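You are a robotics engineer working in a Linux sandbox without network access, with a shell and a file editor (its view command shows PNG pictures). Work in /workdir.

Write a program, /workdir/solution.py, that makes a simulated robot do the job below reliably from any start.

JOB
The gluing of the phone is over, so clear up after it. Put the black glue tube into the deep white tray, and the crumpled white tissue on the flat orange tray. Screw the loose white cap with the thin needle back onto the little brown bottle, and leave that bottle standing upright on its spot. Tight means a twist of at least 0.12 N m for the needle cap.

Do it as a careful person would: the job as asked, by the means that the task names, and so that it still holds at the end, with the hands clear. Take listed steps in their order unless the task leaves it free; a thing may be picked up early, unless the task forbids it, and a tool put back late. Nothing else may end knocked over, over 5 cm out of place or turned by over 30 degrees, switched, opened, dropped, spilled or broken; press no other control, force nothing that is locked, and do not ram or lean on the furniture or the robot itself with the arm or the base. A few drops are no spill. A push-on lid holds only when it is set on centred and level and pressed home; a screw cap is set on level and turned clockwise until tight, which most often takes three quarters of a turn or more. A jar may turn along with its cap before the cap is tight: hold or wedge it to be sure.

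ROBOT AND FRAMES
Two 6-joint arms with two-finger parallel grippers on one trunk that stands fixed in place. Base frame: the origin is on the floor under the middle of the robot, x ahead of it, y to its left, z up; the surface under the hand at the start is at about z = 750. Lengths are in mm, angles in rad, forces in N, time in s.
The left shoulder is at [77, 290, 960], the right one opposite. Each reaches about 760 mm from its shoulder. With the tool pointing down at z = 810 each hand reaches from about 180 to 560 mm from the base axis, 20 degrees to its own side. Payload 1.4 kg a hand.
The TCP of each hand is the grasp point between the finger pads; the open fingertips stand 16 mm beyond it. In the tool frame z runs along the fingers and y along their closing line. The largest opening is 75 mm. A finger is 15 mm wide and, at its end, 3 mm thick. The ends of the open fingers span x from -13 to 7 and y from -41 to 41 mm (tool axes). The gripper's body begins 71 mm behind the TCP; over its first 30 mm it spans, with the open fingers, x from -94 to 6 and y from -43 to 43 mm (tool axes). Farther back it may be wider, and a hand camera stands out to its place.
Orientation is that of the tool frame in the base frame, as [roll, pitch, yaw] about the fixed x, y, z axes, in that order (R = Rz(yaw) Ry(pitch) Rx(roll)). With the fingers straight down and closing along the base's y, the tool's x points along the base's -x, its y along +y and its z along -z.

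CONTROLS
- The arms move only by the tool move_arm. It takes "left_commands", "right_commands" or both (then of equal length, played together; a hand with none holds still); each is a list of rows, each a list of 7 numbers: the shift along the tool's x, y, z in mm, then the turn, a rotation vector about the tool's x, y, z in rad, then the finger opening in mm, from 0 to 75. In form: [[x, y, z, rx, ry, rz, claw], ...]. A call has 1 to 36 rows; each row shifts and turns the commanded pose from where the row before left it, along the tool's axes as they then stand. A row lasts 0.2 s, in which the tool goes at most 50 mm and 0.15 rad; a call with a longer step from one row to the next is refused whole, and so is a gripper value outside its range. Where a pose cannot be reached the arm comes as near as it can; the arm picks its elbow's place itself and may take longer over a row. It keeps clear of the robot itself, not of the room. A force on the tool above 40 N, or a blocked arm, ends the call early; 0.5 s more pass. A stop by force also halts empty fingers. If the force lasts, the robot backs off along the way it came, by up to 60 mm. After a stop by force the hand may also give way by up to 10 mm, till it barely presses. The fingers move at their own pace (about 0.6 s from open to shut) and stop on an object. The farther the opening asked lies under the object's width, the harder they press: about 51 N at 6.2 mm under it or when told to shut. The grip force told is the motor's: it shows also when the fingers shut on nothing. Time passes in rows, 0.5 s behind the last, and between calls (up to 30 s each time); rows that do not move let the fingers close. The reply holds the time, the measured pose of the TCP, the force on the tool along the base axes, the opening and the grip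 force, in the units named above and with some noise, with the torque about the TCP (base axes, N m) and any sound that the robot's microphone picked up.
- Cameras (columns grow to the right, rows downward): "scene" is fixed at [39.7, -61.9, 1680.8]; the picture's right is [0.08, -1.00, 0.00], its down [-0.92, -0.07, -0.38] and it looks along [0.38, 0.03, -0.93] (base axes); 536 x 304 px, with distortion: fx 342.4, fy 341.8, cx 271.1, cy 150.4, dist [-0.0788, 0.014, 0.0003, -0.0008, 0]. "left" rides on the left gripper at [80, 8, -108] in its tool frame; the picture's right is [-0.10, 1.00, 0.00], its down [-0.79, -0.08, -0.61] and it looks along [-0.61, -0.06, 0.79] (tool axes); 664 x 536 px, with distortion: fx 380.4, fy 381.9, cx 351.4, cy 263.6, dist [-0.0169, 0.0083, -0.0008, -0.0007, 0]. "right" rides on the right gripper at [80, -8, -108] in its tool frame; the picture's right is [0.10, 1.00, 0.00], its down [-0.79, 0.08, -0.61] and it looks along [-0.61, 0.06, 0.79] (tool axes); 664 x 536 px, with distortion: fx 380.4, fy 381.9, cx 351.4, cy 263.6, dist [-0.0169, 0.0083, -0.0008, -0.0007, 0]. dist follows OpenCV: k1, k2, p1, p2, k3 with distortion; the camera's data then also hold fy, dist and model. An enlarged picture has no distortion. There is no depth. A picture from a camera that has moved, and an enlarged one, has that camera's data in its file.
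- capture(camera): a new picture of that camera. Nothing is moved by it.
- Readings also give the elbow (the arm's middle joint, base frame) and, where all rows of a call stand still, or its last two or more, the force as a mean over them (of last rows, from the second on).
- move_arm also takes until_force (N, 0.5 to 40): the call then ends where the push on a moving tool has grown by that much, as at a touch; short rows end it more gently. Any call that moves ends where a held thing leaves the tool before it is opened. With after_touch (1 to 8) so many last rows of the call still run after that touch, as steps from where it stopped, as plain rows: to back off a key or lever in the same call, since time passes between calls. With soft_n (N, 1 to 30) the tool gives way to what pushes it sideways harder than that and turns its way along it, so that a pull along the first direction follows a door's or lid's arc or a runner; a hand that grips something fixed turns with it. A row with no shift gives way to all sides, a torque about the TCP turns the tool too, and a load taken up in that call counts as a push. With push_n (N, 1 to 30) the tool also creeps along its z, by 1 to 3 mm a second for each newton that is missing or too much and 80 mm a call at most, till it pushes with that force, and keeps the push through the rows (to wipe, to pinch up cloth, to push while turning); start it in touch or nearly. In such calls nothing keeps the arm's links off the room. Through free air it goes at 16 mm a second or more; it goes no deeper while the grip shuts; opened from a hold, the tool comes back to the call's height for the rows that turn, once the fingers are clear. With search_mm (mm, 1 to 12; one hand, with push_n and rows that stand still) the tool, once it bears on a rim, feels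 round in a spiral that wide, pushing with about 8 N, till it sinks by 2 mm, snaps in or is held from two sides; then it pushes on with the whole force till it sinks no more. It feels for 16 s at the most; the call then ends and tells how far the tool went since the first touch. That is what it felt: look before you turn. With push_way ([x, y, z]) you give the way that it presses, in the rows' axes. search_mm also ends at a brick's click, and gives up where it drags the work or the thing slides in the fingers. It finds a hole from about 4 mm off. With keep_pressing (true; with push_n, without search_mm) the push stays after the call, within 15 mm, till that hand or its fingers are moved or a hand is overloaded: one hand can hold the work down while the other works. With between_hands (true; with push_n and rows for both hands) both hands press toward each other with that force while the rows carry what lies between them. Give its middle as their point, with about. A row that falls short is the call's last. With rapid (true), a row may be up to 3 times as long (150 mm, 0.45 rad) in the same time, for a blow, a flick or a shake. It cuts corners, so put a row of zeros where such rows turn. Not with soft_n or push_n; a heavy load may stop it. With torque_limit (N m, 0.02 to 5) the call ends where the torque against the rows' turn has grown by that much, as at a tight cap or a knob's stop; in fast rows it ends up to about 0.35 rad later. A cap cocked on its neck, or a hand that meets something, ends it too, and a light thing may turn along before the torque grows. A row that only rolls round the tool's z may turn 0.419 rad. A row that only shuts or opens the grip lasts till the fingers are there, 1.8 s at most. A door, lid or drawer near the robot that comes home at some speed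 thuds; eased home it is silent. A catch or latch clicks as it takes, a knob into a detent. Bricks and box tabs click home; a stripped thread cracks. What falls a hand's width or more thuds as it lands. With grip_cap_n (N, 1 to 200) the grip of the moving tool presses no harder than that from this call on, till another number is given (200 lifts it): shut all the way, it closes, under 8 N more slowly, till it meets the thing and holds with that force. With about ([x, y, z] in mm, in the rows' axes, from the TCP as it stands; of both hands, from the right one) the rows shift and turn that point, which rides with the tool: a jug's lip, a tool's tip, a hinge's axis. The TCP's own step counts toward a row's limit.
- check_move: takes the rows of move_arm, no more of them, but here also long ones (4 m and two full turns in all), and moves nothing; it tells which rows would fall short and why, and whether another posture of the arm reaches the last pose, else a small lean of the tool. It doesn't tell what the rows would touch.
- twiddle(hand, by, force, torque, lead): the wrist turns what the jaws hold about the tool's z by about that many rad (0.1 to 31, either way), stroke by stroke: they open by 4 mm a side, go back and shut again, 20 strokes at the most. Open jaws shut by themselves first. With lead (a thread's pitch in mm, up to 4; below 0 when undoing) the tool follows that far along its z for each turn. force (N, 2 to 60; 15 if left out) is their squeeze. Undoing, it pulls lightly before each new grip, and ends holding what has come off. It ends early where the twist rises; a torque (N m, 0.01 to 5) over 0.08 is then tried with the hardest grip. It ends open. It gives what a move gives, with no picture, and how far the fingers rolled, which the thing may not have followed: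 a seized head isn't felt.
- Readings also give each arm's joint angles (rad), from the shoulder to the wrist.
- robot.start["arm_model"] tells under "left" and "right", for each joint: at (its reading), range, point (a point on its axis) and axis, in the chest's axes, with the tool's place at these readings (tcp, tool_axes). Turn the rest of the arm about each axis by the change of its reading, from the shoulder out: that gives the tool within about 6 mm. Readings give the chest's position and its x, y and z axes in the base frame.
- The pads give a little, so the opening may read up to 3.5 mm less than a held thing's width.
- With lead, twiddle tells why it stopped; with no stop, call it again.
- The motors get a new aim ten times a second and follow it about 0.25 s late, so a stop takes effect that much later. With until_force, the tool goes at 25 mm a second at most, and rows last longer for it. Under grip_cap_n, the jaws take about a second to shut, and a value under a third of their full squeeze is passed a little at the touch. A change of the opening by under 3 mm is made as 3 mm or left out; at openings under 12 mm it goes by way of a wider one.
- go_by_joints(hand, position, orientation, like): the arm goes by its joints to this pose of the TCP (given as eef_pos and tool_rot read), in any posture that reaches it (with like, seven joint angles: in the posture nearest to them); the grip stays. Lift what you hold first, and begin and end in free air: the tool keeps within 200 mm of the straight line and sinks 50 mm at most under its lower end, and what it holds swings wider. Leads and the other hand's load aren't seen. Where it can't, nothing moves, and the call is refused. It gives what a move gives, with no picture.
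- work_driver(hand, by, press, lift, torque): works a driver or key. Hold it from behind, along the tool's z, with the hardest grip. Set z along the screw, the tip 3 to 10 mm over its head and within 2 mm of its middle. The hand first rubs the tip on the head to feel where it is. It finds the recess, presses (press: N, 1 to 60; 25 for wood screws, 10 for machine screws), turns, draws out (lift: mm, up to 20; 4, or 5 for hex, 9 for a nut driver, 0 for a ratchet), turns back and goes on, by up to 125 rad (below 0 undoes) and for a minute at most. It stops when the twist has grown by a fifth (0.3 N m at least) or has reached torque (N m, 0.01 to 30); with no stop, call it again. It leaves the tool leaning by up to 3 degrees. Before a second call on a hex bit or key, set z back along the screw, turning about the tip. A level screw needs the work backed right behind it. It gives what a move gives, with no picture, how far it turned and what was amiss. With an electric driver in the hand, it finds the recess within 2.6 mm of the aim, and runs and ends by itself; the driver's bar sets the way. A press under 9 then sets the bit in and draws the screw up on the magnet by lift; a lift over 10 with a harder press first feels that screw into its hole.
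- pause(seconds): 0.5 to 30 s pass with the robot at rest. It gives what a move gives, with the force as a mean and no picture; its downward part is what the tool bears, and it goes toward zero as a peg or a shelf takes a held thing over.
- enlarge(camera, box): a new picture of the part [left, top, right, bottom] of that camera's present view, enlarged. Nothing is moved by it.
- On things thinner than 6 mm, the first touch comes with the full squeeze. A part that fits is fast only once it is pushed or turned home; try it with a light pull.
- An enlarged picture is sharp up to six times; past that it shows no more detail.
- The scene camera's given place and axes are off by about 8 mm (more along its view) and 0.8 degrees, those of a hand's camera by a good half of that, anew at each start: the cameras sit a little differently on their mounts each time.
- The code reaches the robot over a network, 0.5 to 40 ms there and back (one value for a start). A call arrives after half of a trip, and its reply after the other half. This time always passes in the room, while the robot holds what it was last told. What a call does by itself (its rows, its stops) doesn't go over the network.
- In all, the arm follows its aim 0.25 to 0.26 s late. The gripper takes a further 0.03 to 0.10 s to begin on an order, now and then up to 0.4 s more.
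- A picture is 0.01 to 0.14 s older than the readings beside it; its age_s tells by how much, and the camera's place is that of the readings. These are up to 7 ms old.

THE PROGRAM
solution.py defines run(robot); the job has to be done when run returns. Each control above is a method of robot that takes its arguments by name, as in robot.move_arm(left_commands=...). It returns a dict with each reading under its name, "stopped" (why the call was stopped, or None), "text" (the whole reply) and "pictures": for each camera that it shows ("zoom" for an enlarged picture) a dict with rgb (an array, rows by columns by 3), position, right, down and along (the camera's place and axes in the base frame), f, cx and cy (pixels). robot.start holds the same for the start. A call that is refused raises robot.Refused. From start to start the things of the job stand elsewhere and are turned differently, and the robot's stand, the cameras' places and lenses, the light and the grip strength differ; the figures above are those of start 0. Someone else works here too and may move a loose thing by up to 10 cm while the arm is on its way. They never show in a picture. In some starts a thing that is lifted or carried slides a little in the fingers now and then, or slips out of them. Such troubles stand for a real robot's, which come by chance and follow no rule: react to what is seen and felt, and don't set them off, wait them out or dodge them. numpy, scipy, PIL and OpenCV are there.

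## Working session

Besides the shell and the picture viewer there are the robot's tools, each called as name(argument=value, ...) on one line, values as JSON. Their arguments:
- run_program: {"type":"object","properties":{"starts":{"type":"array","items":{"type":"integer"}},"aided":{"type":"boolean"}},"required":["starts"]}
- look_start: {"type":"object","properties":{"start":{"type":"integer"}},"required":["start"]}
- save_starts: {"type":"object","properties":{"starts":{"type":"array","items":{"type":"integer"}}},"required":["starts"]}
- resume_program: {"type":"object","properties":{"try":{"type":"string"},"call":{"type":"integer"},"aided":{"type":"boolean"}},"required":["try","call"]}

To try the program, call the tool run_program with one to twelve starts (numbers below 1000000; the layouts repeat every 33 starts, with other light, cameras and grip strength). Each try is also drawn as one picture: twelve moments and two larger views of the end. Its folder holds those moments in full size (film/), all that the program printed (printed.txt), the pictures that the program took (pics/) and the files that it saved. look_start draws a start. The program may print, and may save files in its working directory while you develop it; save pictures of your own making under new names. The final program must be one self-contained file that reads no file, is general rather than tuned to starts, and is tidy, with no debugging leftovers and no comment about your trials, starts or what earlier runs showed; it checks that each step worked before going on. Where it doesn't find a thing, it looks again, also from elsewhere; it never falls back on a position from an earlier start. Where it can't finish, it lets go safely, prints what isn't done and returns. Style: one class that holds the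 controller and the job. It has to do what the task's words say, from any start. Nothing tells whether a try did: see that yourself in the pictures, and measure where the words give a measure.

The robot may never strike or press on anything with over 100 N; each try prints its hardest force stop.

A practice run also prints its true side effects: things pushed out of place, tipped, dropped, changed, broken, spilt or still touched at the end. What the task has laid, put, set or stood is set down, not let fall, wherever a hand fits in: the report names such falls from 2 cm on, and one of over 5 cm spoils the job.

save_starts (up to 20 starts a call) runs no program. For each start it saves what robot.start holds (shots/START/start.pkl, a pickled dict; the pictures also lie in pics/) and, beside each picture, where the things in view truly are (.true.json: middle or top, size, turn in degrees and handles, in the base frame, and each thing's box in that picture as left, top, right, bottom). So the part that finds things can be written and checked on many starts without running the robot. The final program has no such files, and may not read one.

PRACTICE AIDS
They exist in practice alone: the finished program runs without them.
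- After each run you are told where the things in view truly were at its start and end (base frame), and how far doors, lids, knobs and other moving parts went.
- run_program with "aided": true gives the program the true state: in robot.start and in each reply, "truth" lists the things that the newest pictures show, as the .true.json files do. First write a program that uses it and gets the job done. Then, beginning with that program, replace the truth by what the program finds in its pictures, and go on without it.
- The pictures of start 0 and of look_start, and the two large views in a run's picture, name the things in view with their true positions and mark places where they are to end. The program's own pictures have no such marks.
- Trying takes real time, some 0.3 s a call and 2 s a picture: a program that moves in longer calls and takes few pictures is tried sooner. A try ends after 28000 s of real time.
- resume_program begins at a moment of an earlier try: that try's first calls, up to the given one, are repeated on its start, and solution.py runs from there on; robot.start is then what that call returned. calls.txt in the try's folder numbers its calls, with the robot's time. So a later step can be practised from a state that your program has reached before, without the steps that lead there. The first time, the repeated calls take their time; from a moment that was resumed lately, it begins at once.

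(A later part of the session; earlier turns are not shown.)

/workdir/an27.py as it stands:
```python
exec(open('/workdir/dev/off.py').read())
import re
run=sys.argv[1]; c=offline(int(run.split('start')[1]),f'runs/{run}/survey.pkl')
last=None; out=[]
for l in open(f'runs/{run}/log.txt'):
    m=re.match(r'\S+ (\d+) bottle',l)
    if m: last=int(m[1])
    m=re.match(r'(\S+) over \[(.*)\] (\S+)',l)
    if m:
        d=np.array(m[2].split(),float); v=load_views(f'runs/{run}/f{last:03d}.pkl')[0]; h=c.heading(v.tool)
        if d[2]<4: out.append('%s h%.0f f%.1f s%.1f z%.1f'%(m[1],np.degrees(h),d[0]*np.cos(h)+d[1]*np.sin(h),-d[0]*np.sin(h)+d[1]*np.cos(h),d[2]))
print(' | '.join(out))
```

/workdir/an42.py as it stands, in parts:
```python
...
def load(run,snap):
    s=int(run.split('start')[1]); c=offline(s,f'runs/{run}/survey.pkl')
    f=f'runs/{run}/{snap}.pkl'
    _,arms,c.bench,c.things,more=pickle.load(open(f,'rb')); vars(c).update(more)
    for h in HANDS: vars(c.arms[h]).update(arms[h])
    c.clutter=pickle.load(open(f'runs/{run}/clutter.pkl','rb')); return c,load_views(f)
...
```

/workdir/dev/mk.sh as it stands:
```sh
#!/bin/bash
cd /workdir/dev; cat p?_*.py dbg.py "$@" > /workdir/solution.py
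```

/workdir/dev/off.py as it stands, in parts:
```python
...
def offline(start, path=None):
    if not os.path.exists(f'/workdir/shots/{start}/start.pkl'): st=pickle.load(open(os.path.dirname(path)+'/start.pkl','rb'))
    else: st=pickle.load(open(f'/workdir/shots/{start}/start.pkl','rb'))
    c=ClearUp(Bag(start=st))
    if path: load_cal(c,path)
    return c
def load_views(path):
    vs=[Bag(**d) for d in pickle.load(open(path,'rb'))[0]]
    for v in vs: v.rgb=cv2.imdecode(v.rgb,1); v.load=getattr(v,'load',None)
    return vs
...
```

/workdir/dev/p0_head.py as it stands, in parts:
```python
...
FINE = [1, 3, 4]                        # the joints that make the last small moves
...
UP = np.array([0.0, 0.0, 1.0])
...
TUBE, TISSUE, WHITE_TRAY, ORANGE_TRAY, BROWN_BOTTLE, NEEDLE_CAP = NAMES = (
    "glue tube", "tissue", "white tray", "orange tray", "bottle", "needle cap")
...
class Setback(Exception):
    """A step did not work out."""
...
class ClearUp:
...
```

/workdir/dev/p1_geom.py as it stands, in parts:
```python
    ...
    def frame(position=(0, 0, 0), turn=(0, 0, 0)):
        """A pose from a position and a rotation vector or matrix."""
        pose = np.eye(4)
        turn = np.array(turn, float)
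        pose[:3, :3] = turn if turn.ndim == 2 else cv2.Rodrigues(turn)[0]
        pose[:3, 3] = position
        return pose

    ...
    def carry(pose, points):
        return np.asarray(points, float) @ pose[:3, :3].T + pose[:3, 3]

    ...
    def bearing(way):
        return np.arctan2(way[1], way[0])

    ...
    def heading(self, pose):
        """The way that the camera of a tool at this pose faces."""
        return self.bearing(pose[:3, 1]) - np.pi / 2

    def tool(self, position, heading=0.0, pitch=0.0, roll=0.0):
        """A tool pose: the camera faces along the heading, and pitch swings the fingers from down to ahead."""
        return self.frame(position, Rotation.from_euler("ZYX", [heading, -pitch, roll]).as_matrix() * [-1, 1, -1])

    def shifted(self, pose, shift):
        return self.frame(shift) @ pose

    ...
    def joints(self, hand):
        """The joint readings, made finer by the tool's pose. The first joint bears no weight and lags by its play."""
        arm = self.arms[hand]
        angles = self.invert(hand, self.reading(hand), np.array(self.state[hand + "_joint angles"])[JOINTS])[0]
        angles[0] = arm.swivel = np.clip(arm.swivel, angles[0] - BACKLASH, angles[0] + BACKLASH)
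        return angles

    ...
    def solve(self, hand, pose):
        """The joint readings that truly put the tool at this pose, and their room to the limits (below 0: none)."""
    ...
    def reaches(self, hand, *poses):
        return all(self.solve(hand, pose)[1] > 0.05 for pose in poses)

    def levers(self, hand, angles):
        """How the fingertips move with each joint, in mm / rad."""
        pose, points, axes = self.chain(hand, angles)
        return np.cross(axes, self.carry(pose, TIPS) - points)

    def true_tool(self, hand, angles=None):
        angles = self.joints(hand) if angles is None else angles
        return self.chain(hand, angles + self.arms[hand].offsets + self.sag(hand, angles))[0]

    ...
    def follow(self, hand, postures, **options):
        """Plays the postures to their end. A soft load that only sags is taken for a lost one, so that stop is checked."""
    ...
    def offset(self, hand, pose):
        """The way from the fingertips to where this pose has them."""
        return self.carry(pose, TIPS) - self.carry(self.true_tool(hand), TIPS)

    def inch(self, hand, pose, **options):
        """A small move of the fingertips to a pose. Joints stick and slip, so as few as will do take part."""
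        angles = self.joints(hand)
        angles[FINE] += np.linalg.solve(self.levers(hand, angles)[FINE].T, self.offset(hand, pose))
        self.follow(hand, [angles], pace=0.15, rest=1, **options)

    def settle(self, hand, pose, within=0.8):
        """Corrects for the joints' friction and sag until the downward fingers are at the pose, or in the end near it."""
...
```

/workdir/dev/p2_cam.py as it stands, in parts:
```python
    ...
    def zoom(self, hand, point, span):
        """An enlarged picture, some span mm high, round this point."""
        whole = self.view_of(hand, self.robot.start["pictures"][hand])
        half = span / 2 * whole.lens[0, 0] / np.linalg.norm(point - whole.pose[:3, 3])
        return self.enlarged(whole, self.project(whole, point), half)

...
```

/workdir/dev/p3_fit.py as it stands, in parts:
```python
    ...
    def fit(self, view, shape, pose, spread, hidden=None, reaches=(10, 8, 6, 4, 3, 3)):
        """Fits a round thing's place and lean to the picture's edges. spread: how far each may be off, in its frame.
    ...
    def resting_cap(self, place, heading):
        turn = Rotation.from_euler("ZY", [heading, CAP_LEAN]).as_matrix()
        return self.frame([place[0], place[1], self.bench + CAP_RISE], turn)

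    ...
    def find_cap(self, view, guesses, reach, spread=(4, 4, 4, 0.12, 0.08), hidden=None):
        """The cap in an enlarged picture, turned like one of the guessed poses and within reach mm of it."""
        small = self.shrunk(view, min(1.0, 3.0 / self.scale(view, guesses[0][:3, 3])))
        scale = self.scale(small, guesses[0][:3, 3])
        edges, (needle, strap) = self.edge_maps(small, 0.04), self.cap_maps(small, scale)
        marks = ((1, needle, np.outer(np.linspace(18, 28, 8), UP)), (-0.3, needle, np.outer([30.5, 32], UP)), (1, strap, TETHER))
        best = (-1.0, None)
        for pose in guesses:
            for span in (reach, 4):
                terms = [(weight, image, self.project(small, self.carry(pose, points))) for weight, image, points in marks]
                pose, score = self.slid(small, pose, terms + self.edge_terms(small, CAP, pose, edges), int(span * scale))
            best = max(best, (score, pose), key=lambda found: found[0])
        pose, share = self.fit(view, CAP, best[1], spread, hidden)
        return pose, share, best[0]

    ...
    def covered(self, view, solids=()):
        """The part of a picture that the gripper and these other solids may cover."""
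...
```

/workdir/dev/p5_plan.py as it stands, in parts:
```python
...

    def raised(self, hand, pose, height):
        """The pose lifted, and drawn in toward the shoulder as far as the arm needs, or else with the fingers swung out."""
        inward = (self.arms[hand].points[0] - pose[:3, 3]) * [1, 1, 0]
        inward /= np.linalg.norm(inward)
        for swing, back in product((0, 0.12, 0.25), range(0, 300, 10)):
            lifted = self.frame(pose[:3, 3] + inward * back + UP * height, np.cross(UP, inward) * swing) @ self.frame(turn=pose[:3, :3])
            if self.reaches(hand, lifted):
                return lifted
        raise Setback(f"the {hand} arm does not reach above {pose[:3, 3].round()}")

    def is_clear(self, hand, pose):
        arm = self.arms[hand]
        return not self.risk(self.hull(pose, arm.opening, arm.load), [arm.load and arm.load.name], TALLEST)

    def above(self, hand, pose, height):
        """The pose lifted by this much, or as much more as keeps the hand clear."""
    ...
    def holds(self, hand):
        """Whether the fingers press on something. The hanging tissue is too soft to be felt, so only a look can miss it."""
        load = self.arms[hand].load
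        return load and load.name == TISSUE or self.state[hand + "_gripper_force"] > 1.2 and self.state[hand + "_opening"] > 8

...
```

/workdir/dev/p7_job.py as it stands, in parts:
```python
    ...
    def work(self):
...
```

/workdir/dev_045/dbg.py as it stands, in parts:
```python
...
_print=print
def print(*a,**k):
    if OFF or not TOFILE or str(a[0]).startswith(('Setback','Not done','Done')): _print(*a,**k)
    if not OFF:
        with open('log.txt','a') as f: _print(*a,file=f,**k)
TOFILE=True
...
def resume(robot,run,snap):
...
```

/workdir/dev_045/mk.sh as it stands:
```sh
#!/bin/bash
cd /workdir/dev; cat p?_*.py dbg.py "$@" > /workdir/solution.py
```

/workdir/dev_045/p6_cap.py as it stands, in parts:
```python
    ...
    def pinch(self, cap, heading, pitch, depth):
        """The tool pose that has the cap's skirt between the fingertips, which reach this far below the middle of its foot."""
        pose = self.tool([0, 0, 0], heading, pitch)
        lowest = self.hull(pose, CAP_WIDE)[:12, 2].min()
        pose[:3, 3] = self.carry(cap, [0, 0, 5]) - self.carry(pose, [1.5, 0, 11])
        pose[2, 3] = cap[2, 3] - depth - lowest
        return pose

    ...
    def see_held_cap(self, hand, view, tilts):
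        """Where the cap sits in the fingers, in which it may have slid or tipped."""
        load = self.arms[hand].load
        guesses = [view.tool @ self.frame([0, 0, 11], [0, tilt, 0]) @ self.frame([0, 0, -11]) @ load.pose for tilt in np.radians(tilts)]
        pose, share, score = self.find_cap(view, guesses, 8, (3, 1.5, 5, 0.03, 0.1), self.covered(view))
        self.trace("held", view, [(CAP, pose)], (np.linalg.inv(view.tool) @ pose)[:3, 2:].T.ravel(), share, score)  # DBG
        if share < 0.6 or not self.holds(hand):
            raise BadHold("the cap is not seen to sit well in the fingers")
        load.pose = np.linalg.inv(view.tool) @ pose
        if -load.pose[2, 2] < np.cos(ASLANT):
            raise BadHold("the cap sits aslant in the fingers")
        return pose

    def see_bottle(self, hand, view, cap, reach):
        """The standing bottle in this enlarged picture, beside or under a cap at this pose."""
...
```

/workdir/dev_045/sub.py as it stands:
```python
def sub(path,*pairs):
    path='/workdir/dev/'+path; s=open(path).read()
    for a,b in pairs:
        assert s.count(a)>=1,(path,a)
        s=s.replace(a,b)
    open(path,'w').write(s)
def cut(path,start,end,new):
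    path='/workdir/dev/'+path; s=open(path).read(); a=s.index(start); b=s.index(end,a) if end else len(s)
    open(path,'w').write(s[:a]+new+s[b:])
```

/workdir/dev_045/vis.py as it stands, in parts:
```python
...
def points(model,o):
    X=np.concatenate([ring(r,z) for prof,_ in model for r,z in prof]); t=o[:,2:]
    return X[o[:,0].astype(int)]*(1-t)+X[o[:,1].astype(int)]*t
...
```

View /workdir/s.png

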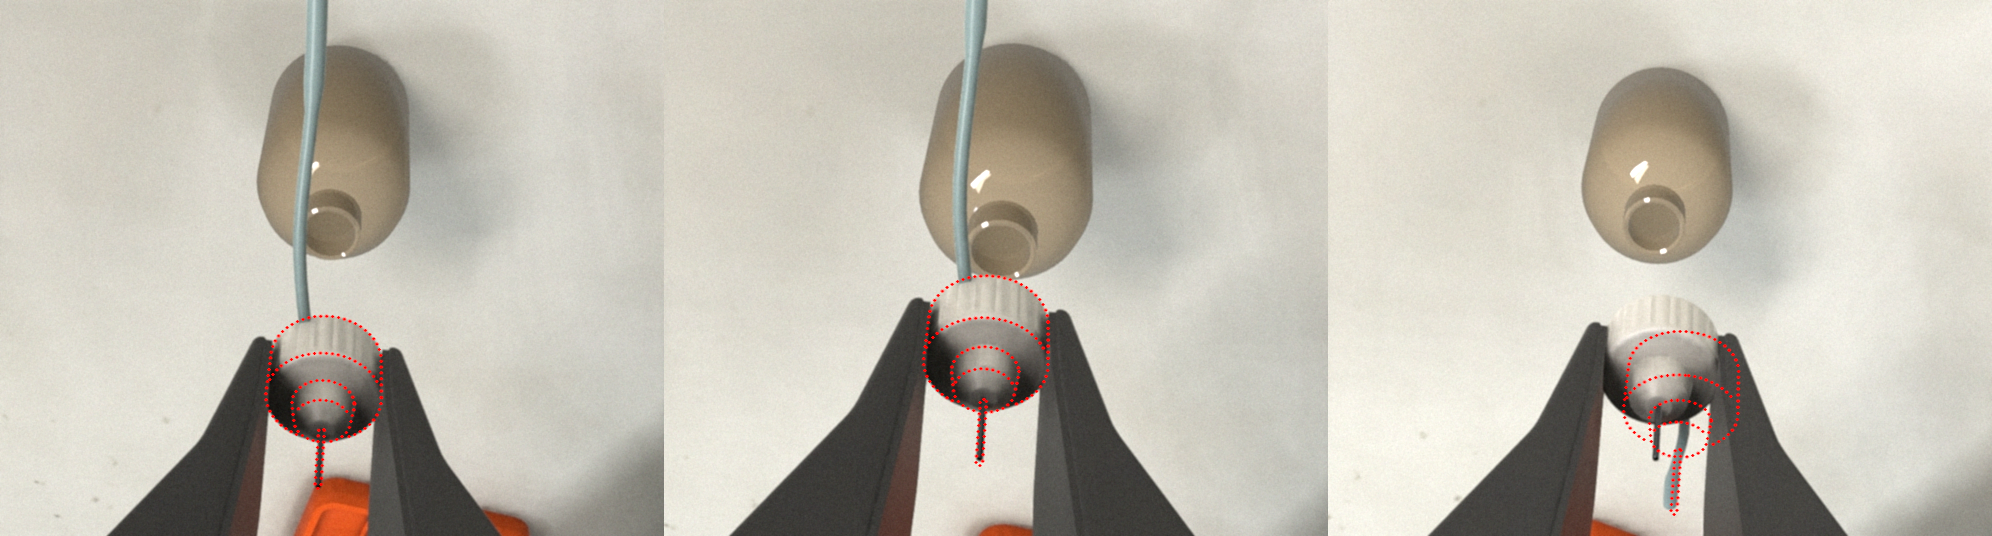

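```bash
cd /workdir; cat > /tmp/e.py <<'E'
exec(open('/workdir/dev/sub.py').read())
cut('p5_plan.py','    def raised(','    def is_clear','''    def raised(self, hand, pose, height):
        """The pose lifted. As far as the arm needs, it is rolled back, drawn in toward the shoulder and swung out."""
        arm, pose = self.arms[hand], self.shifted(pose, height * UP)
        roll = self.solve(hand, pose)[0][5]
        excess = np.clip(roll - np.clip(roll, *(arm.limits[5] + [0.08, -0.08])), -0.3, 0.3)
        inward = (arm.points[0] - pose[:3, 3]) * [1, 1, 0]
        inward /= np.linalg.norm(inward)
        for swing, back in product((0, 0.12, 0.25), np.arange(0, np.clip(1.6 * (pose[2, 3] - self.bench), 35, 300), 10)):
            lifted = self.frame(pose[:3, 3] + inward * back, np.cross(UP, inward) * swing)
            lifted = lifted @ self.frame(turn=pose[:3, :3]) @ self.frame(turn=UP * excess)
            if self.reaches(hand, lifted):
                return lifted
        raise Setback(f"the {hand} arm does not reach {pose[:3, 3].round()}")

''')
sub('p3_fit.py',('for span in (reach, 4):\n                terms','for span in (reach, min(reach, 4)):\n                terms'))
sub('p6_cap.py',('''        pose, share, score = self.find_cap(view, guesses, 8, (3, 1.5, 5, 0.03, 0.1), self.covered(view))
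''','''        fits = [self.find_cap(view, guesses, reach, (3, 1.5, 5, 0.03, 0.1), self.covered(view)) for reach in (2, 8)]
        pose, share, score = max(fits, key=lambda fit: fit[1])
'''),('if share < 0.6 or not self.holds(hand):','if share < 0.5 or not self.holds(hand):'))
sub('p7_job.py',('tries=9','tries=12'))
E
python /tmp/e.py; python - <<'E'
exec(open('/workdir/dev/off.py').read())
c=offline(55,'runs/054_start55/f011.pkl'); _,_,c.bench,c.things=pickle.load(open('runs/054_start55/f011.pkl','rb'))[:4]
for hd in (-204,-194):
  p=c.pinch(c.resting_cap([444,29],np.radians(hd+180)),np.radians(hd),np.radians(7),-1.2)
  for z in (90,0): q=c.raised('right',p,z); print(hd,z,q[:3,3],np.degrees(c.heading(q)),*c.solve('right',q))
# refit all held pictures
for run in ('054_start136','054_start123','047_start36','054_start137','054_start26'):
    s=int(run.split('start')[1]); out=[]
    for f in sorted(glob.glob(f'runs/{run}/f*_held.png')):
        pk=f[:-9]+'.pkl'; c=offline(s,pk); v=load_views(pk)[0]; P=v.load.pose
        if s==136: pass
        gs=[v.tool@c.frame([0,0,11],[0,t,0])@c.frame([0,0,-11])@P for t in np.radians((0,4,-4,8,-8))]
        fits=[c.find_cap(v,gs,r,(3,1.5,5,.03,.1),c.covered(v)) for r in (2,8)]
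        out.append('%s %.2f/%.2f d%.1f'%(f[-12:-9],fits[0][1],fits[1][1],np.linalg.norm((fits[0][0]-fits[1][0])[:3,3])))
    print(run,*out,sep=' | ')
E
for d in runs/04[2-7]_* runs/054_*; do grep -H -B3 "left the tool\|slipped" $d/log.txt 2>/dev/null | grep " grip \|Setback" | cut -c1-110; done
```

```text
-204 90 [445.28  28.43 855.59] -203.53039814310063 [ 0.78  1.02  0.74  1.37  1.49 -2.  ] 0.06319323525342613
-204 0 [445.28  28.43 765.59] -203.530390648161 [ 0.78  1.09  0.96  1.07  1.49 -2.  ] 0.06319298405066975
runs/042_start2/log.txt-96.6 grip (307,63,18|h-211 p-0 r1) 29.9 24.4 [-0.5, -0.2, -0.5]
runs/042_start2/log.txt:Setback: the right arm was stopped: stopped in row 4 (right hand): the held thing left
runs/042_start2/log.txt-128.6 grip (313,62,20|h-33 p0 r-0) 31.0 25.0 [-1.0, 0.6, 0.5]
runs/042_start2/log.txt:Setback: the left arm was stopped: stopped in row 4 (left hand): the held thing left t
runs/043_start15/log.txt-96.1 grip (305,121,23|h-29 p-0 r0) 30.8 26.0 [0.8, -0.2, 1.1]
runs/043_start15/log.txt:Setback: the left arm was stopped: stopped in row 6 (left hand): the held thing left 
runs/043_start22/log.txt-209.3 grip (623,262,17|h-1 p21 r0) 24.8 3.0 [-4.0, 0.4, 0.2]
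runs/043_start22/log.txt:Setback: the tissue has slipped out
runs/043_start23/log.txt-106.0 grip (590,157,16|h-253 p-10 r-0) 29.9 23.4 [-2.3, -0.2, 0.2]
runs/043_start23/log.txt:Setback: the left arm was stopped: stopped in row 6 (left hand): the held thing left 
runs/043_start23/log.txt-590.4 grip (622,278,21|h38 p30 r-0) 24.8 1.5 [1.7, -0.2, 0.3]
runs/043_start23/log.txt:Setback: the tissue has slipped out
runs/045_start13/log.txt-248.9 grip (622,273,16|h15 p30 r-0) 26.3 3.4 [0.1, -0.1, -0.9]
runs/045_start13/log.txt:Setback: the left arm was stopped: stopped in row 3 (left hand): the held thing left 
runs/045_start13/log.txt:Setback: the left arm was stopped: stopped in row 3 (left hand): the held thing left 
runs/045_start13/log.txt-Setback: the orange tray has been moved
runs/045_start13/log.txt:Setback: the left arm was stopped: stopped in row 3 (left hand): the held thing left 
runs/045_start13/log.txt:Setback: the left arm was stopped: stopped in row 3 (left hand): the held thing left 
runs/045_start13/log.txt:Setback: the left arm was stopped: stopped in row 3 (left hand): the held thing left 
runs/045_start13/log.txt:Setback: the left arm was stopped: stopped in row 3 (left hand): the held thing left 
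runs/045_start13/log.txt:Setback: the left arm was stopped: stopped in row 3 (left hand): the held thing left 
runs/045_start13/log.txt:Setback: the left arm was stopped: stopped in row 3 (left hand): the held thing left 
runs/045_start23/log.txt-115.9 grip (584,175,14|h-73 p30 r-0) 28.3 24.0 [1.4, -0.3, 0.1]
runs/045_start23/log.txt:Setback: the left arm was stopped: stopped in row 4 (left hand): the held thing left 
runs/045_start23/log.txt-286.4 grip (617,281,16|h16 p30 r-0) 25.5 3.1 [0.8, -0.2, -0.7]
runs/045_start23/log.txt:Setback: the tissue has slipped out
runs/046_start13/log.txt-498.6 grip (646,279,15|h31 p30 r-0) 26.5 3.5 [-2.2, -0.2, 1.2]
runs/046_start13/log.txt-620.9 grip (620,270,20|h13 p21 r-0) 26.3 3.2 [-6.5, 0.3, 1.1]
runs/047_start30/log.txt-101.6 grip (319,125,19|h-29 p-0 r-0) 30.4 27.1 [1.0, -0.1, -0.5]
runs/047_start30/log.txt:Setback: the left arm was stopped: stopped in row 4 (left hand): the held thing left 
runs/047_start36/log.txt-152.2 grip (491,117,17|h41 p38 r0) 30.7 27.7 [-1.4, -0.1, -0.1]
runs/047_start36/log.txt:Setback: the right arm was stopped: stopped in row 5 (right hand): the held thing lef
runs/047_start55/log.txt-115.3 grip (585,135,19|h-72 p30 r8) 29.8 24.4 [-2.4, 0.9, 1.4]
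runs/047_start55/log.txt:Setback: the left arm was stopped: stopped in row 3 (left hand): the held thing left 
runs/054_start55/log.txt-121.8 grip (583,137,17|h-257 p-10 r-0) 30.1 24.8 [6.8, -1.8, 0.3]
runs/054_start55/log.txt:Setback: the left arm was stopped: stopped in row 4 (left hand): the held thing left Traceback (most recent call last):
  File "<stdin>", line 5, in <module>
  File "main", line 1002, in raised
Setback: the right arm does not reach [445.  29. 856.]
```

```bash
cd /workdir; sed -i 's/self.frame(turn=UP \* excess)/self.frame(turn=-UP * excess)/' dev/p5_plan.py; python - <<'E'
exec(open('/workdir/dev/off.py').read())
c=offline(55,'runs/054_start55/f011.pkl'); _,_,c.bench,c.things=pickle.load(open('runs/054_start55/f011.pkl','rb'))[:4]
for hd in (-204,-194):
  p=c.pinch(c.resting_cap([444,29],np.radians(hd+180)),np.radians(hd),np.radians(7),-1.2)
  for z in (90,0): q=c.raised('right',p,z); print(hd,z,q[:3,3],np.degrees(c.heading(q)),*c.solve('right',q))
for run in ('054_start136','054_start123','047_start36','054_start137','054_start26'):
    s=int(run.split('start')[1]); out=[]
    for f in sorted(glob.glob(f'runs/{run}/f*_held.png')):
        pk=f[:-9]+'.pkl'; c=offline(s,pk); v=load_views(pk)[0]; P=v.load.pose
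        gs=[v.tool@c.frame([0,0,11],[0,t,0])@c.frame([0,0,-11])@P for t in np.radians((0,4,-4,8,-8))]
        fits=[c.find_cap(v,gs,r,(3,1.5,5,.03,.1),c.covered(v)) for r in (2,8)]
        out.append('%s %.2f/%.2f d%.1f'%(f[-12:-9],fits[0][1],fits[1][1],np.linalg.norm((fits[0][0]-fits[1][0])[:3,3])))
    print(run,*out,sep=' | ')
E
```

```text
-204 90 [445.28  28.43 855.59] -204.4696018568994 [ 0.78  1.03  0.73  1.37  1.49 -1.98] 0.08028552858056903
-204 0 [445.28  28.43 765.59] -204.469609351839 [ 0.78  1.1   0.95  1.08  1.49 -1.98] 0.08028551486000213
-194 90 [437.75  22.17 855.59] -204.64695939711868 [ 0.78  0.99  0.8   1.36  1.5  -1.97] 0.08868544411718249
-194 0 [445.36  28.66 765.59] -204.64695247926358 [ 0.78  1.12  0.9   1.12  1.5  -1.97] 0.08773464879831705
054_start136 | 005 0.73/0.73 d0.0 | 006 0.73/0.73 d0.0 | 008 0.59/0.59 d0.0 | 013 0.62/0.62 d0.0 | 014 0.63/0.40 d7.0 | 019 0.75/0.75 d0.0 | 020 0.73/0.73 d0.0 | 022 0.66/0.66 d0.0 | 024 0.67/0.67 d0.0 | 026 0.71/0.71 d0.0 | 028 0.68/0.68 d0.0
054_start123 | 005 0.81/0.81 d0.0 | 006 0.81/0.81 d0.0 | 008 0.79/0.79 d0.0 | 010 0.79/0.79 d0.0 | 012 0.77/0.77 d0.0 | 014 0.73/0.73 d0.0 | 016 0.69/0.69 d0.0
047_start36 | 009 0.39/0.39 d0.2 | 014 0.88/0.88 d0.0 | 015 0.89/0.89 d0.0 | 017 0.84/0.84 d0.0 | 019 0.83/0.83 d0.0 | 021 0.87/0.87 d0.0 | 023 0.84/0.84 d0.0
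054_start137 | 005 0.83/0.83 d0.0 | 010 0.81/0.81 d0.0 | 011 0.69/0.69 d0.0 | 013 0.64/0.64 d0.0 | 015 0.80/0.80 d0.0 | 017 0.63/0.63 d0.0 | 019 0.65/0.65 d0.0 | 021 0.63/0.63 d0.0 | 023 0.83/0.83 d0.0 | 025 0.84/0.84 d0.0 | 027 0.86/0.86 d0.0 | 029 0.86/0.86 d0.0 | 031 0.83/0.83 d0.0 | 033 0.64/0.64 d0.0 | 035 0.83/0.83 d0.0 | 037 0.67/0.67 d0.0
054_start26 | 005 0.66/0.66 d0.0 | 006 0.79/0.79 d0.0 | 008 0.87/0.87 d0.0 | 010 0.90/0.90 d0.0 | 012 0.91/0.91 d0.0 | 014 0.85/0.85 d0.0
```

```bash
cd /workdir; grep " over \| 01[01] held\| 11 held" runs/054_start137/log.txt | cut -c1-100; for s in 55 36 129 136 135 123 26; do echo $s $(grep -c " over " runs/054_start$s/log.txt) $(grep -c " stroke " runs/054_start$s/log.txt); done; grep "stroke\|capped" runs/054_start137/log.txt | cut -c1-80; python an27.py 054_start137 2>&1 | tail -12
```

```text
377.7 11 held [-0.11 -0.   -0.99  0.53  0.32 19.71] 0.69 2.14
377.7 over [-3.22 -0.43 37.92] 1.04
384.3 over [ 0.57 -0.02 17.47] 2.33
389.6 over [0.09 0.24 7.92] 3.77
394.1 over [ 0.79 -0.24  2.03] 3.29
398.4 over [0.68 0.08 2.35] 0.52
400.0 over [1.5  0.39 0.  ] 0.26
403.4 over [ 0.38 -0.05  2.32] 3.33
407.5 over [ 0.05 -0.27  2.85] 0.33
409.0 over [1.62 0.89 0.03] 0.53
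415.6 over [-0.31  0.65  0.44] 0.45
421.7 over [-0.   -0.27  2.4 ] 0.33
423.2 over [2.16 1.57 0.09] 2.83
425.9 over [-0.18  0.25  1.68] 2.55
427.2 over [ 0.36 -0.5  -2.72] 1.05
55 9 2
36 5 2
129 5 2
136 6 2
135 16 2
123 6 2
26 5 2
438.7 stroke -217.25419774904705
451.0 40 capped [ 0.22 -0.4  44.98] 0.88 97.75 [ 0.   -0.   -1.    2.89 -6.13 62
452.5 42 capped [ 0.07 -0.15 44.53] 0.87 97.75 [-0.   -0.01 -1.    1.86 -0.82 29
453.6 44 capped [ 0.01 -0.05 44.37] 0.87 97.75 [ 0.   -0.01 -1.    0.9  -1.16 19
456.7 46 capped [-0.01  0.04 44.19] 0.86 97.75 [-0.   -0.01 -1.    0.66  0.35 15
468.0 stroke -211.36802046427442
468.7 48 capped [ 0.02  0.26 43.37] 0.82 -113.62 [-0.   -0.01 -1.    0.62  0.35 
470.2 49 capped [-0.02  0.07 43.6 ] 0.83 -113.64 [-0.   -0.01 -1.    0.69  0.35 
482.9 50 capped [ 0.09  0.04 43.33] 0.8 39.98 [-0.   -0.   -1.    0.34  0.3  16.
491.1 51 capped [ 0.04 -0.   43.33] 0.77 39.8 [-0.01 -0.   -1.    0.4   0.3  16.
517.4 52 capped [ 0.05  0.01 43.16] 0.8 40.26 [ 0.01  0.   -1.    0.37  0.28 16.
528.2 54 capped [-0.3  -0.56 44.08] 0.83 40.23 [ 0.01 -0.02 -1.    0.91  0.26 61
394.1 h-230 f-0.7 s-0.5 z2.0 | 398.4 h-230 f-0.4 s-0.6 z2.4 | 400.0 h-230 f-0.7 s-1.4 z0.0 | 403.4 h-230 f-0.3 s-0.3 z2.3 | 407.5 h-230 f-0.2 s0.1 z2.9 | 409.0 h-230 f-0.4 s-1.8 z0.0 | 415.6 h-230 f0.7 s-0.2 z0.4 | 421.7 h-230 f-0.2 s0.2 z2.4 | 423.2 h-230 f-0.2 s-2.7 z0.1 | 425.9 h-230 f0.3 s-0.0 z1.7 | 427.2 h-230 f-0.6 s0.0 z-2.7
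```

```bash
cd /workdir; cat an27.py; python an27.py 054_start135 054_start55 2>&1 | tail -12;  grep " over " runs/054_start135/log.txt | cut -c1-100
```

```text
exec(open('/workdir/dev/off.py').read())
import re
run=sys.argv[1]; c=offline(int(run.split('start')[1]),f'runs/{run}/survey.pkl')
last=None; out=[]
for l in open(f'runs/{run}/log.txt'):
    m=re.match(r'\S+ (\d+) bottle',l)
    if m: last=int(m[1])
    m=re.match(r'(\S+) over \[(.*)\] (\S+)',l)
    if m:
        d=np.array(m[2].split(),float); v=load_views(f'runs/{run}/f{last:03d}.pkl')[0]; h=c.heading(v.tool)
        if d[2]<4: out.append('%s h%.0f f%.1f s%.1f z%.1f'%(m[1],np.degrees(h),d[0]*np.cos(h)+d[1]*np.sin(h),-d[0]*np.sin(h)+d[1]*np.cos(h),d[2]))
print(' | '.join(out))
321.9 h-230 f-0.0 s0.2 z3.6 | 323.3 h-230 f-0.3 s-1.9 z-0.1 | 325.6 h-230 f-0.3 s-0.1 z1.2 | 327.1 h-230 f-0.3 s-0.9 z-0.2 | 335.8 h-230 f0.3 s1.6 z1.0 | 341.9 h-230 f0.5 s0.2 z2.3 | 343.4 h-230 f0.3 s-1.1 z-0.1 | 346.6 h-230 f0.2 s-0.2 z1.9 | 348.2 h-230 f-0.2 s-3.0 z-0.1 | 353.3 h-230 f-0.4 s-0.3 z2.4 | 354.6 h-230 f-0.0 s-1.4 z-0.1 | 357.8 h-230 f-0.1 s-0.1 z1.7 | 359.4 h-230 f-0.1 s0.0 z-2.9
309.2 over [-1.7   0.72 39.48] 0.29
315.5 over [-0.98 -0.06 16.97] 0.21
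319.6 over [ 0.41 -0.69  8.6 ] 0.28
321.9 over [-0.14 -0.12  3.6 ] 0.27
323.3 over [ 1.63  0.95 -0.08] 0.09
325.6 over [ 0.25 -0.21  1.16] 0.41
327.1 over [ 0.92  0.32 -0.2 ] 0.31
335.8 over [-1.45 -0.78  1.04] 0.49
341.9 over [-0.47  0.29  2.3 ] 0.5
343.4 over [ 0.66  0.96 -0.15] 0.51
346.6 over [-0.02  0.27  1.91] 0.45
348.2 over [ 2.47  1.72 -0.14] 0.19
353.3 over [ 0.52 -0.1   2.35] 0.28
354.6 over [ 1.07  0.88 -0.1 ] 0.46
357.8 over [0.13 0.04 1.67] 0.58
359.4 over [ 0.03 -0.09 -2.88] 0.76
```

```bash
cd /workdir; grep -n "^319.6\|^315.5" runs/054_start135/log.txt | cut -c1-100; grep " 31[5-9]\.\| 320" runs/054_start135/calls.txt; cat > dev/r6.py <<'E'
def run(robot):
    global TOFILE; TOFILE=True
    c=resume(robot,RUN,SNAP); hand='right'; arm=c.arms[hand]; load=arm.load; self=c
    c.trace=lambda *a: None
    turn=c.bearing((c.true_tool(hand)@load.pose)[:3,0]); neck=c.things[BROWN_BOTTLE][:3,3]+49*UP
    def aim(gap): return c.frame(neck+gap*UP,UP*turn)@np.linalg.inv(load.pose)
    def inch2(pose):
        a=c.joints(hand); d=np.zeros(6); d[FINE]=np.linalg.solve(c.levers(hand,a)[FINE].T,c.offset(hand,pose))
        c.follow(hand,[a+np.clip(d,-.0012,.0012),a+d],pace=.15,rest=1)
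    def look():
        nonlocal neck
        cap=c.true_tool(hand)@load.pose
        view=c.zoom(hand,(c.carry(cap,15*UP)+neck-25*UP)/2,80+(cap[2,3]-neck[2])/2)
        cap=c.see_held_cap(hand,view,(0,4,-4,8,-8)); neck=c.carry(c.see_bottle(hand,view,cap,12),49*UP)
        return cap[:3,3]-neck
    out=c.bearing(neck-arm.points[0]); R=np.array([[np.cos(out),np.sin(out),0],[-np.sin(out),np.cos(out),0],[0,0,1]])
    for k in range(18):
        m=k%3
        for _ in range(4):
            c.settle(hand,aim(2.5),.5); d=look()
            if .8<d[2]<4.5 and np.hypot(*d[:2])<.9: break
        l=arm.lead[FINE]*1e3
        if m==0: c.inch(hand,aim(-5))
        elif m==1: inch2(aim(-5))
        else: inch2(aim(-3))
        e=look(); _print(m,'OK ' if e[2]<-1.2 else 'rim',R@d,R@e,l,neck[:2])
        c.inch(hand,c.shifted(c.true_tool(hand),(4-min(e[2],0))*UP))
E
```

```text
50:315.5 13 held [-0.19 -0.   -0.98  1.6   0.33 19.49] 0.8 2.16
51:315.5 14 bottle [ 334.99 -142.24  744.84] 0.93 1.72
52:315.5 over [-0.98 -0.06 16.97] 0.21
53:319.6 15 held [-0.18 -0.   -0.98  1.67  0.34 19.37] 0.81 2.14
54:319.6 16 bottle [ 334.89 -142.05  745.22] 0.98 1.64
55:319.6 over [ 0.41 -0.69  8.6 ] 0.28
204 315.5 s move_arm
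205 315.5 s enlarge
206 316.6 s move_arm
207 317.6 s move_arm
208 318.7 s move_arm
209 319.6 s move_arm
210 319.7 s enlarge
```

```bash
cd /workdir; echo "RUN,SNAP='054_start135','f016'" >> dev/r6.py; dev/mk.sh r6.py
```

```text
(no output)
```

resume_program(try="054_start135", call=210, aided=true)

```text
start 135: the program crashed; ended at 558 s after 276 calls; force stops 0; side effects: needle bottle was pushed out of place; needle bottle/cap is still touched; picture: runs/055_start135/film.png
truly, at the start (base frame, mm): black glue tube middle [592.0, 138.0, 760.0], turned 161.0 degrees; white tray top [654.0, -37.0, 753.0], turned -139.0 degrees; crumpled tissue middle [638.0, 268.0, 758.0]; silicone parts tray middle [442.0, 196.0, 755.0], turned 65.0 degrees; needle bottle middle [337.0, -150.0, 774.0], turned -89.0 degrees; alcohol pad tin middle [424.0, -219.0, 757.0], turned 45.0 degrees; lid middle [541.0, -220.0, 860.0], turned -135.0 degrees; cleaning sponge middle [353.0, -283.0, 761.0]; needle cap middle [482.0, -5.0, 763.0], turned 48.0 degrees; alcohol bottle middle [541.0, -220.0, 806.0], turned -135.0 degrees; big plastic cup middle [503.0, -275.0, 785.0], turned 45.0 degrees; lid middle [593.0, -188.0, 831.0], turned -135.0 degrees; small plastic cup middle [458.0, -317.0, 770.0], turned 45.0 degrees; flux bottle middle [593.0, -188.0, 791.0], turned -135.0 degrees; spare battery middle [400.0, -357.0, 752.0], turned 49.0 degrees; toothbrush middle [251.0, -378.0, 758.0], turned 49.0 degrees
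truly, at the end (base frame, mm): black glue tube middle [653.0, -41.0, 764.0], turned -88.0 degrees; white tray top [654.0, -38.0, 753.0], turned -139.0 degrees; crumpled tissue middle [445.0, 194.0, 766.0]; silicone parts tray middle [442.0, 196.0, 755.0], turned 65.0 degrees; needle bottle middle [326.0, -134.0, 981.0], turned -89.0 degrees; needle cap middle [340.0, -149.0, 1007.0], turned 167.0 degrees; lid middle [541.0, -220.0, 860.0], turned -135.0 degrees; alcohol pad tin middle [424.0, -219.0, 757.0], turned 45.0 degrees; cleaning sponge middle [353.0, -283.0, 761.0]; alcohol bottle middle [541.0, -220.0, 806.0], turned -135.0 degrees; big plastic cup middle [503.0, -275.0, 785.0], turned 45.0 degrees; lid middle [593.0, -188.0, 831.0], turned -135.0 degrees; spare battery middle [400.0, -357.0, 752.0], turned 49.0 degrees; flux bottle middle [593.0, -188.0, 791.0], turned -135.0 degrees; toothbrush middle [251.0, -378.0, 758.0], turned 49.0 degrees; desolder wick reel middle [571.0, -288.0, 766.0], turned 55.0 degrees
truly, parts that move: primary mouse button turns from 0 (shut) to 2 (open) degrees: -0 at the start, -0 to -0 on the way, -0 at the end
0 rim [-0.02  0.53  3.15] [ 2.63 -0.11 -0.11] [-7.13 -6.65 -2.11] [ 335.87 -143.01]
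1 rim [-0.33 -0.08  1.99] [ 1.87  0.01 -0.04] [ 5.74  2.37 -3.23] [ 335.72 -142.45]
2 OK  [-0.35 -0.28  1.62] [-0.02 -0.1  -2.98] [-9.7  -2.06 -4.51] [ 335.81 -141.92]
0 OK  [ 0.05 -0.21 -2.74] [ 0.01 -0.11 -2.83] [11.32  2.69 -5.17] [ 334.51 -141.49]
1 OK  [ 0.13 -0.35 -2.93] [ 0.09 -0.26 -3.05] [8.63 1.47 5.96] [ 335.73 -139.84]
2 OK  [ 0.05 -0.27 -2.66] [ 0.03 -0.18 -2.75] [12.91  4.83  3.14] [ 334.52 -138.23]
0 OK  [ 0.06 -0.16 -2.81] [ 0.05 -0.14 -2.77] [16.73  5.22  1.11] [ 333.46 -137.22]
1 OK  [ 0.06 -0.2  -2.68] [ 0.1  -0.19 -2.66] [-9.16 -4.63 -4.48] [ 332.98 -136.58]
2 OK  [ 0.05 -0.17 -2.72] [ 0.05 -0.08 -2.81] [-8.57  4.08 -1.95] [ 331.87 -135.84]
0 OK  [ 0.06 -0.19 -2.72] [-0.   -0.11 -2.79] [11.45  5.51 -3.24] [ 330.83 -134.86]
1 OK  [ 0.   -0.06 -2.83] [ 0.06 -0.21 -2.69] [-10.06  -1.09  -0.53] [ 330.16 -133.77]
2 OK  [ 0.05 -0.17 -2.74] [ 0.05 -0.1  -2.8 ] [-6.47 -2.62  6.23] [ 330.52 -130.09]
0 OK  [ 0.22 -0.94 -2.33] [ 0.26 -0.78 -2.23] [10.4  -6.79 -4.5 ] [ 327.15 -129.39]
Traceback (most recent call last):
  File "solution.py", line 1775, in run
    c.settle(hand,aim(2.5),.5); d=look()
    ~~~~~~~~^^^^^^^^^^^^^^^^^^
  File "solution.py", line 347, in settle
    self.line(hand, pose, pace=0.3, rest=1)
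    ~~~~~~~~~^^^^^^^^^^^^^^^^^^^^^^^^^^^^^^
  File "solution.py", line 319, in line
    self.follow(hand, self.postures(hand, [pose]), **options)
                      ~~~~~~~~~~~~~^^^^^^^^^^^^^^
  File "solution.py", line 315, in postures
    return [self.solve_or_fail(hand, pose) for pose in poses]
            ~~~~~~~~~~~~~~~~~~^^^^^^^^^^^^
  File "solution.py", line 246, in solve_or_fail
    raise Setback(f"the {hand} arm does not reach {pose[:3, 3].round()}")
<run_path>.Setback: the right arm does not reach [ 328. -129. 1015.]
```

```bash
cd /workdir; cat > dev/e22.py <<'E'
def run(robot):
    c=ClearUp(robot); _p=c.prepare
    def prepare():
        _p(); rng=np.random.default_rng(int(abs(robot.start['left_eef_pos'][0])*10))
        for n in (TUBE,TISSUE,WHITE_TRAY,BROWN_BOTTLE,NEEDLE_CAP):
            a=rng.uniform(0,2*np.pi); d=np.array([-abs(np.cos(a))*(1 if c.things[n][0,3]>400 else -1),np.sin(a),0])*rng.uniform(50,95)
            if n==NEEDLE_CAP and np.linalg.norm(c.things[n][:2,3]+d[:2]-c.things[BROWN_BOTTLE][:2,3])<60: d=-d
            c.things[n]=c.shifted(c.things[n],d)@c.frame(turn=UP*rng.uniform(-.15,.15)*(n!=NEEDLE_CAP)); print('belief',n,d)
        return True
    c.prepare=prepare; c.work()
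E
dev/mk.sh e22.py
```

```text
(no output)
```

run_program(starts=[6,7,10], aided=true)

```text
start 6: the program ran to its end; ended at 434 s after 260 calls; force stops 0; side effects: none; picture: runs/056_start6/film.png
truly, at the start (base frame, mm): black glue tube middle [321.0, 116.0, 760.0], turned -154.0 degrees; white tray top [521.0, 33.0, 753.0], turned 90.0 degrees; crumpled tissue middle [262.0, 240.0, 758.0]; silicone parts tray middle [221.0, -124.0, 755.0], turned 159.0 degrees; needle bottle middle [359.0, -195.0, 774.0], turned -25.0 degrees; cap of the black glue tube middle [270.0, 146.0, 766.0], turned -154.0 degrees; needle cap middle [345.0, -63.0, 763.0], turned 93.0 degrees; lid middle [538.0, -173.0, 860.0], turned -90.0 degrees; alcohol pad tin middle [455.0, -255.0, 757.0], turned 90.0 degrees; lid middle [552.0, -114.0, 831.0], turned -90.0 degrees; alcohol bottle middle [538.0, -173.0, 806.0], turned -90.0 degrees; power supply plug middle [455.0, 225.0, 783.0], turned 90.0 degrees; lid middle [340.0, 320.0, 782.0], turned 90.0 degrees; solder paste jar middle [340.0, 320.0, 767.0], turned 90.0 degrees; flux bottle middle [552.0, -114.0, 791.0], turned -90.0 degrees; cleaning sponge middle [450.0, -350.0, 761.0]
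truly, at the end (base frame, mm): black glue tube middle [521.0, 51.0, 764.0], turned -44.0 degrees; white tray top [521.0, 33.0, 753.0], turned 90.0 degrees; crumpled tissue middle [227.0, -126.0, 766.0]; silicone parts tray middle [221.0, -124.0, 755.0], turned 159.0 degrees; needle bottle middle [356.0, -196.0, 774.0], turned 67.0 degrees; lid middle [340.0, 380.0, 782.0], turned 90.0 degrees; lid middle [340.0, 440.0, 782.0], turned 90.0 degrees; lid middle [340.0, 320.0, 782.0], turned 90.0 degrees; solder mask jar middle [340.0, 380.0, 767.0], turned 90.0 degrees; tip cleaner jar middle [340.0, 440.0, 767.0], turned 90.0 degrees; solder paste jar middle [340.0, 320.0, 767.0], turned 90.0 degrees; needle cap middle [371.0, -182.0, 798.0], turned -105.0 degrees; bench power supply middle [487.0, 368.0, 803.0], turned 90.0 degrees; solder station plug middle [470.0, 505.0, 783.0], turned 90.0 degrees; cleaning sponge middle [450.0, -350.0, 761.0]; toothbrush middle [445.0, -490.0, 758.0], turned 94.0 degrees
truly, parts that move: focus knob turns from -150 (shut) to 150 (open) degrees: -0.8 at the start, -0.8 to -0.8 on the way, -0.8 at the end; fan switch slides from 0 (shut) to 6 (open) mm: 0 at the start, 0 to 0 on the way, 0 at the end; fan rotor turns from 0 (shut) to 360 (open) degrees: 0 at the start, 0 to 0 on the way, 0 at the end; lamp switch slides from 0 (shut) to 6 (open) mm: -0 at the start, -0 to -0 on the way, -0 at the end; holder jaw slides from 0 (shut) to 35 (open) mm: -0 at the start, -0 to -0 on the way, -0 at the end
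Setback: the glue tube has been moved
Setback: the white tray has been moved
Setback: the tissue has been moved
Setback: the cap has been moved
Setback: the bottle has been moved
Done.

start 7: the program ran to its end; ended at 176 s after 129 calls; force stops 0; side effects: none; picture: runs/056_start7/film.png
truly, at the start (base frame, mm): black glue tube middle [321.0, 116.0, 760.0], turned -154.0 degrees; white tray top [521.0, 33.0, 753.0], turned 90.0 degrees; crumpled tissue middle [262.0, 240.0, 758.0]; silicone parts tray middle [216.0, -92.0, 755.0], turned 170.0 degrees; needle bottle middle [403.0, -183.0, 774.0], turned -121.0 degrees; cap of the black glue tube middle [270.0, 146.0, 766.0], turned -154.0 degrees; lid middle [538.0, -173.0, 860.0], turned -90.0 degrees; alcohol pad tin middle [455.0, -255.0, 757.0], turned 90.0 degrees; power supply plug middle [455.0, 225.0, 783.0], turned 90.0 degrees; needle cap middle [345.0, -63.0, 763.0], turned 93.0 degrees; alcohol bottle middle [538.0, -173.0, 806.0], turned -90.0 degrees; lid middle [552.0, -114.0, 831.0], turned -90.0 degrees; cleaning sponge middle [450.0, -350.0, 761.0]; lid middle [340.0, 320.0, 782.0], turned 90.0 degrees; big plastic cup middle [550.0, -239.0, 785.0], turned 90.0 degrees; solder paste jar middle [340.0, 320.0, 767.0], turned 90.0 degrees
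truly, at the end (base frame, mm): black glue tube middle [321.0, 116.0, 760.0], turned -154.0 degrees; white tray top [521.0, 33.0, 753.0], turned 90.0 degrees; crumpled tissue middle [262.0, 240.0, 758.0]; silicone parts tray middle [216.0, -92.0, 755.0], turned 170.0 degrees; lid middle [340.0, 380.0, 782.0], turned 90.0 degrees; lid middle [340.0, 440.0, 782.0], turned 90.0 degrees; lid middle [340.0, 320.0, 782.0], turned 90.0 degrees; solder mask jar middle [340.0, 380.0, 767.0], turned 90.0 degrees; tip cleaner jar middle [340.0, 440.0, 767.0], turned 90.0 degrees; solder paste jar middle [340.0, 320.0, 767.0], turned 90.0 degrees; bench power supply middle [487.0, 368.0, 803.0], turned 90.0 degrees; solder station plug middle [470.0, 505.0, 783.0], turned 90.0 degrees; power supply plug middle [455.0, 225.0, 783.0], turned 90.0 degrees; power supply mains cord middle [481.0, 270.0, 763.0]; solder station mains cord middle [546.0, 531.0, 769.0]; solder station middle [535.0, 620.0, 793.0], turned 90.0 degrees
truly, parts that move: focus knob turns from -150 (shut) to 150 (open) degrees: -0.8 at the start, -0.8 to -0.8 on the way, -0.8 at the end; fan switch slides from 0 (shut) to 6 (open) mm: 0 at the start, 0 to 0 on the way, 0 at the end
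Setback: the glue tube is out of reach
Setback: the glue tube is out of reach
Setback: the glue tube is out of reach
Setback: the glue tube is out of reach
Setback: the glue tube is out of reach
Setback: the glue tube is out of reach
Setback: the glue tube is out of reach
Setback: the glue tube is out of reach
Setback: the glue tube is out of reach
Setback: the glue tube is out of reach
Setback: the glue tube is out of reach
Setback: the glue tube is out of reach
Setback: the right arm does not reach [ 220. -410. 1462.]
Setback: the right arm does not reach [ 220. -410. 1497.]
Setback: the right arm does not reach [ 220. -410. 1538.]
Setback: the right arm fell short
Setback: the right arm fell short
Setback: the right arm does not reach [ 220. -410. 1645.]
Setback: the right arm does not reach [ 152. -206. 1675.]
Setback: the right arm does not reach [ 152. -206. 1675.]
Setback: the right arm does not reach [ 152. -206. 1675.]
Setback: the right arm does not reach [ 152. -206. 1675.]
Setback: the right arm does not reach [ 152. -206. 1675.]
Setback: the right arm does not reach [ 152. -206. 1675.]
Setback: the right arm does not reach [ 152. -206. 1675.]
Setback: the right arm does not reach [ 152. -206. 1675.]
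Setback: the right arm does not reach [ 152. -206. 1675.]
Setback: the right arm does not reach [ 220. -410. 1645.]
Setback: the right arm does not reach [ 152. -206. 1675.]
Setback: the right arm does not reach [ 152. -206. 1675.]
Not done: the glue tube is not in the white tray; the tissue is not on the orange tray; the cap is not tight on the standing bottle

start 10: the program ran to its end; ended at 624 s after 401 calls; force stops 0; side effects: none; picture: runs/056_start10/film.png
truly, at the start (base frame, mm): black glue tube middle [321.0, 116.0, 760.0], turned -154.0 degrees; white tray top [515.0, 52.0, 753.0], turned -90.0 degrees; crumpled tissue middle [262.0, 240.0, 758.0]; silicone parts tray middle [217.0, -22.0, 755.0], turned -79.0 degrees; needle bottle middle [378.0, -182.0, 774.0], turned 32.0 degrees; cap of the black glue tube middle [270.0, 146.0, 766.0], turned -154.0 degrees; needle cap middle [345.0, -63.0, 763.0], turned 93.0 degrees; power supply plug middle [455.0, 225.0, 783.0], turned 90.0 degrees; lid middle [538.0, -173.0, 860.0], turned -90.0 degrees; lid middle [340.0, 320.0, 782.0], turned 90.0 degrees; lid middle [552.0, -114.0, 831.0], turned -90.0 degrees; solder paste jar middle [340.0, 320.0, 767.0], turned 90.0 degrees; alcohol bottle middle [538.0, -173.0, 806.0], turned -90.0 degrees; alcohol pad tin middle [455.0, -255.0, 757.0], turned 90.0 degrees; flux bottle middle [552.0, -114.0, 791.0], turned -90.0 degrees; power supply mains cord middle [481.0, 270.0, 763.0]
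truly, at the end (base frame, mm): black glue tube middle [514.0, 55.0, 764.0], turned -129.0 degrees; white tray top [511.0, 53.0, 753.0], turned -90.0 degrees; crumpled tissue middle [223.0, -25.0, 767.0]; silicone parts tray middle [217.0, -22.0, 755.0], turned -79.0 degrees; needle bottle middle [378.0, -183.0, 774.0], turned 99.0 degrees; lid middle [340.0, 380.0, 782.0], turned 90.0 degrees; lid middle [340.0, 440.0, 782.0], turned 90.0 degrees; lid middle [340.0, 320.0, 782.0], turned 90.0 degrees; solder mask jar middle [340.0, 380.0, 767.0], turned 90.0 degrees; tip cleaner jar middle [340.0, 440.0, 767.0], turned 90.0 degrees; solder paste jar middle [340.0, 320.0, 767.0], turned 90.0 degrees; cleaning sponge middle [450.0, -350.0, 761.0]; bench power supply middle [487.0, 368.0, 803.0], turned 90.0 degrees; needle cap middle [394.0, -170.0, 798.0], turned -107.0 degrees; solder station plug middle [470.0, 505.0, 783.0], turned 90.0 degrees; toothbrush middle [445.0, -490.0, 758.0], turned 94.0 degrees
truly, parts that move: focus knob turns from -150 (shut) to 150 (open) degrees: -0.8 at the start, -0.8 to -0.8 on the way, -0.8 at the end; fan switch slides from 0 (shut) to 6 (open) mm: 0 at the start, 0 to 0 on the way, 0 at the end; fan rotor turns from 0 (shut) to 360 (open) degrees: 0 at the start, 0 to 0 on the way, 0 at the end; holder jaw slides from 0 (shut) to 35 (open) mm: -0 at the start, -0 to -0 on the way, -0 at the end
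Setback: the glue tube has been moved
Setback: the right arm was stopped: stopped in row 4 (right hand): the held thing left the tool; the commanded pose is now the measured one
Setback: the white tray has been moved
Setback: the left arm was stopped: stopped in row 4 (left hand): the held thing left the tool; the commanded pose is now the measured one
Setback: the left arm was stopped: stopped in row 4 (left hand): the held thing left the tool; the commanded pose is now the measured one
Setback: the tissue has been moved
Setback: the cap has been moved
Setback: the bottle has been moved
Done.
```

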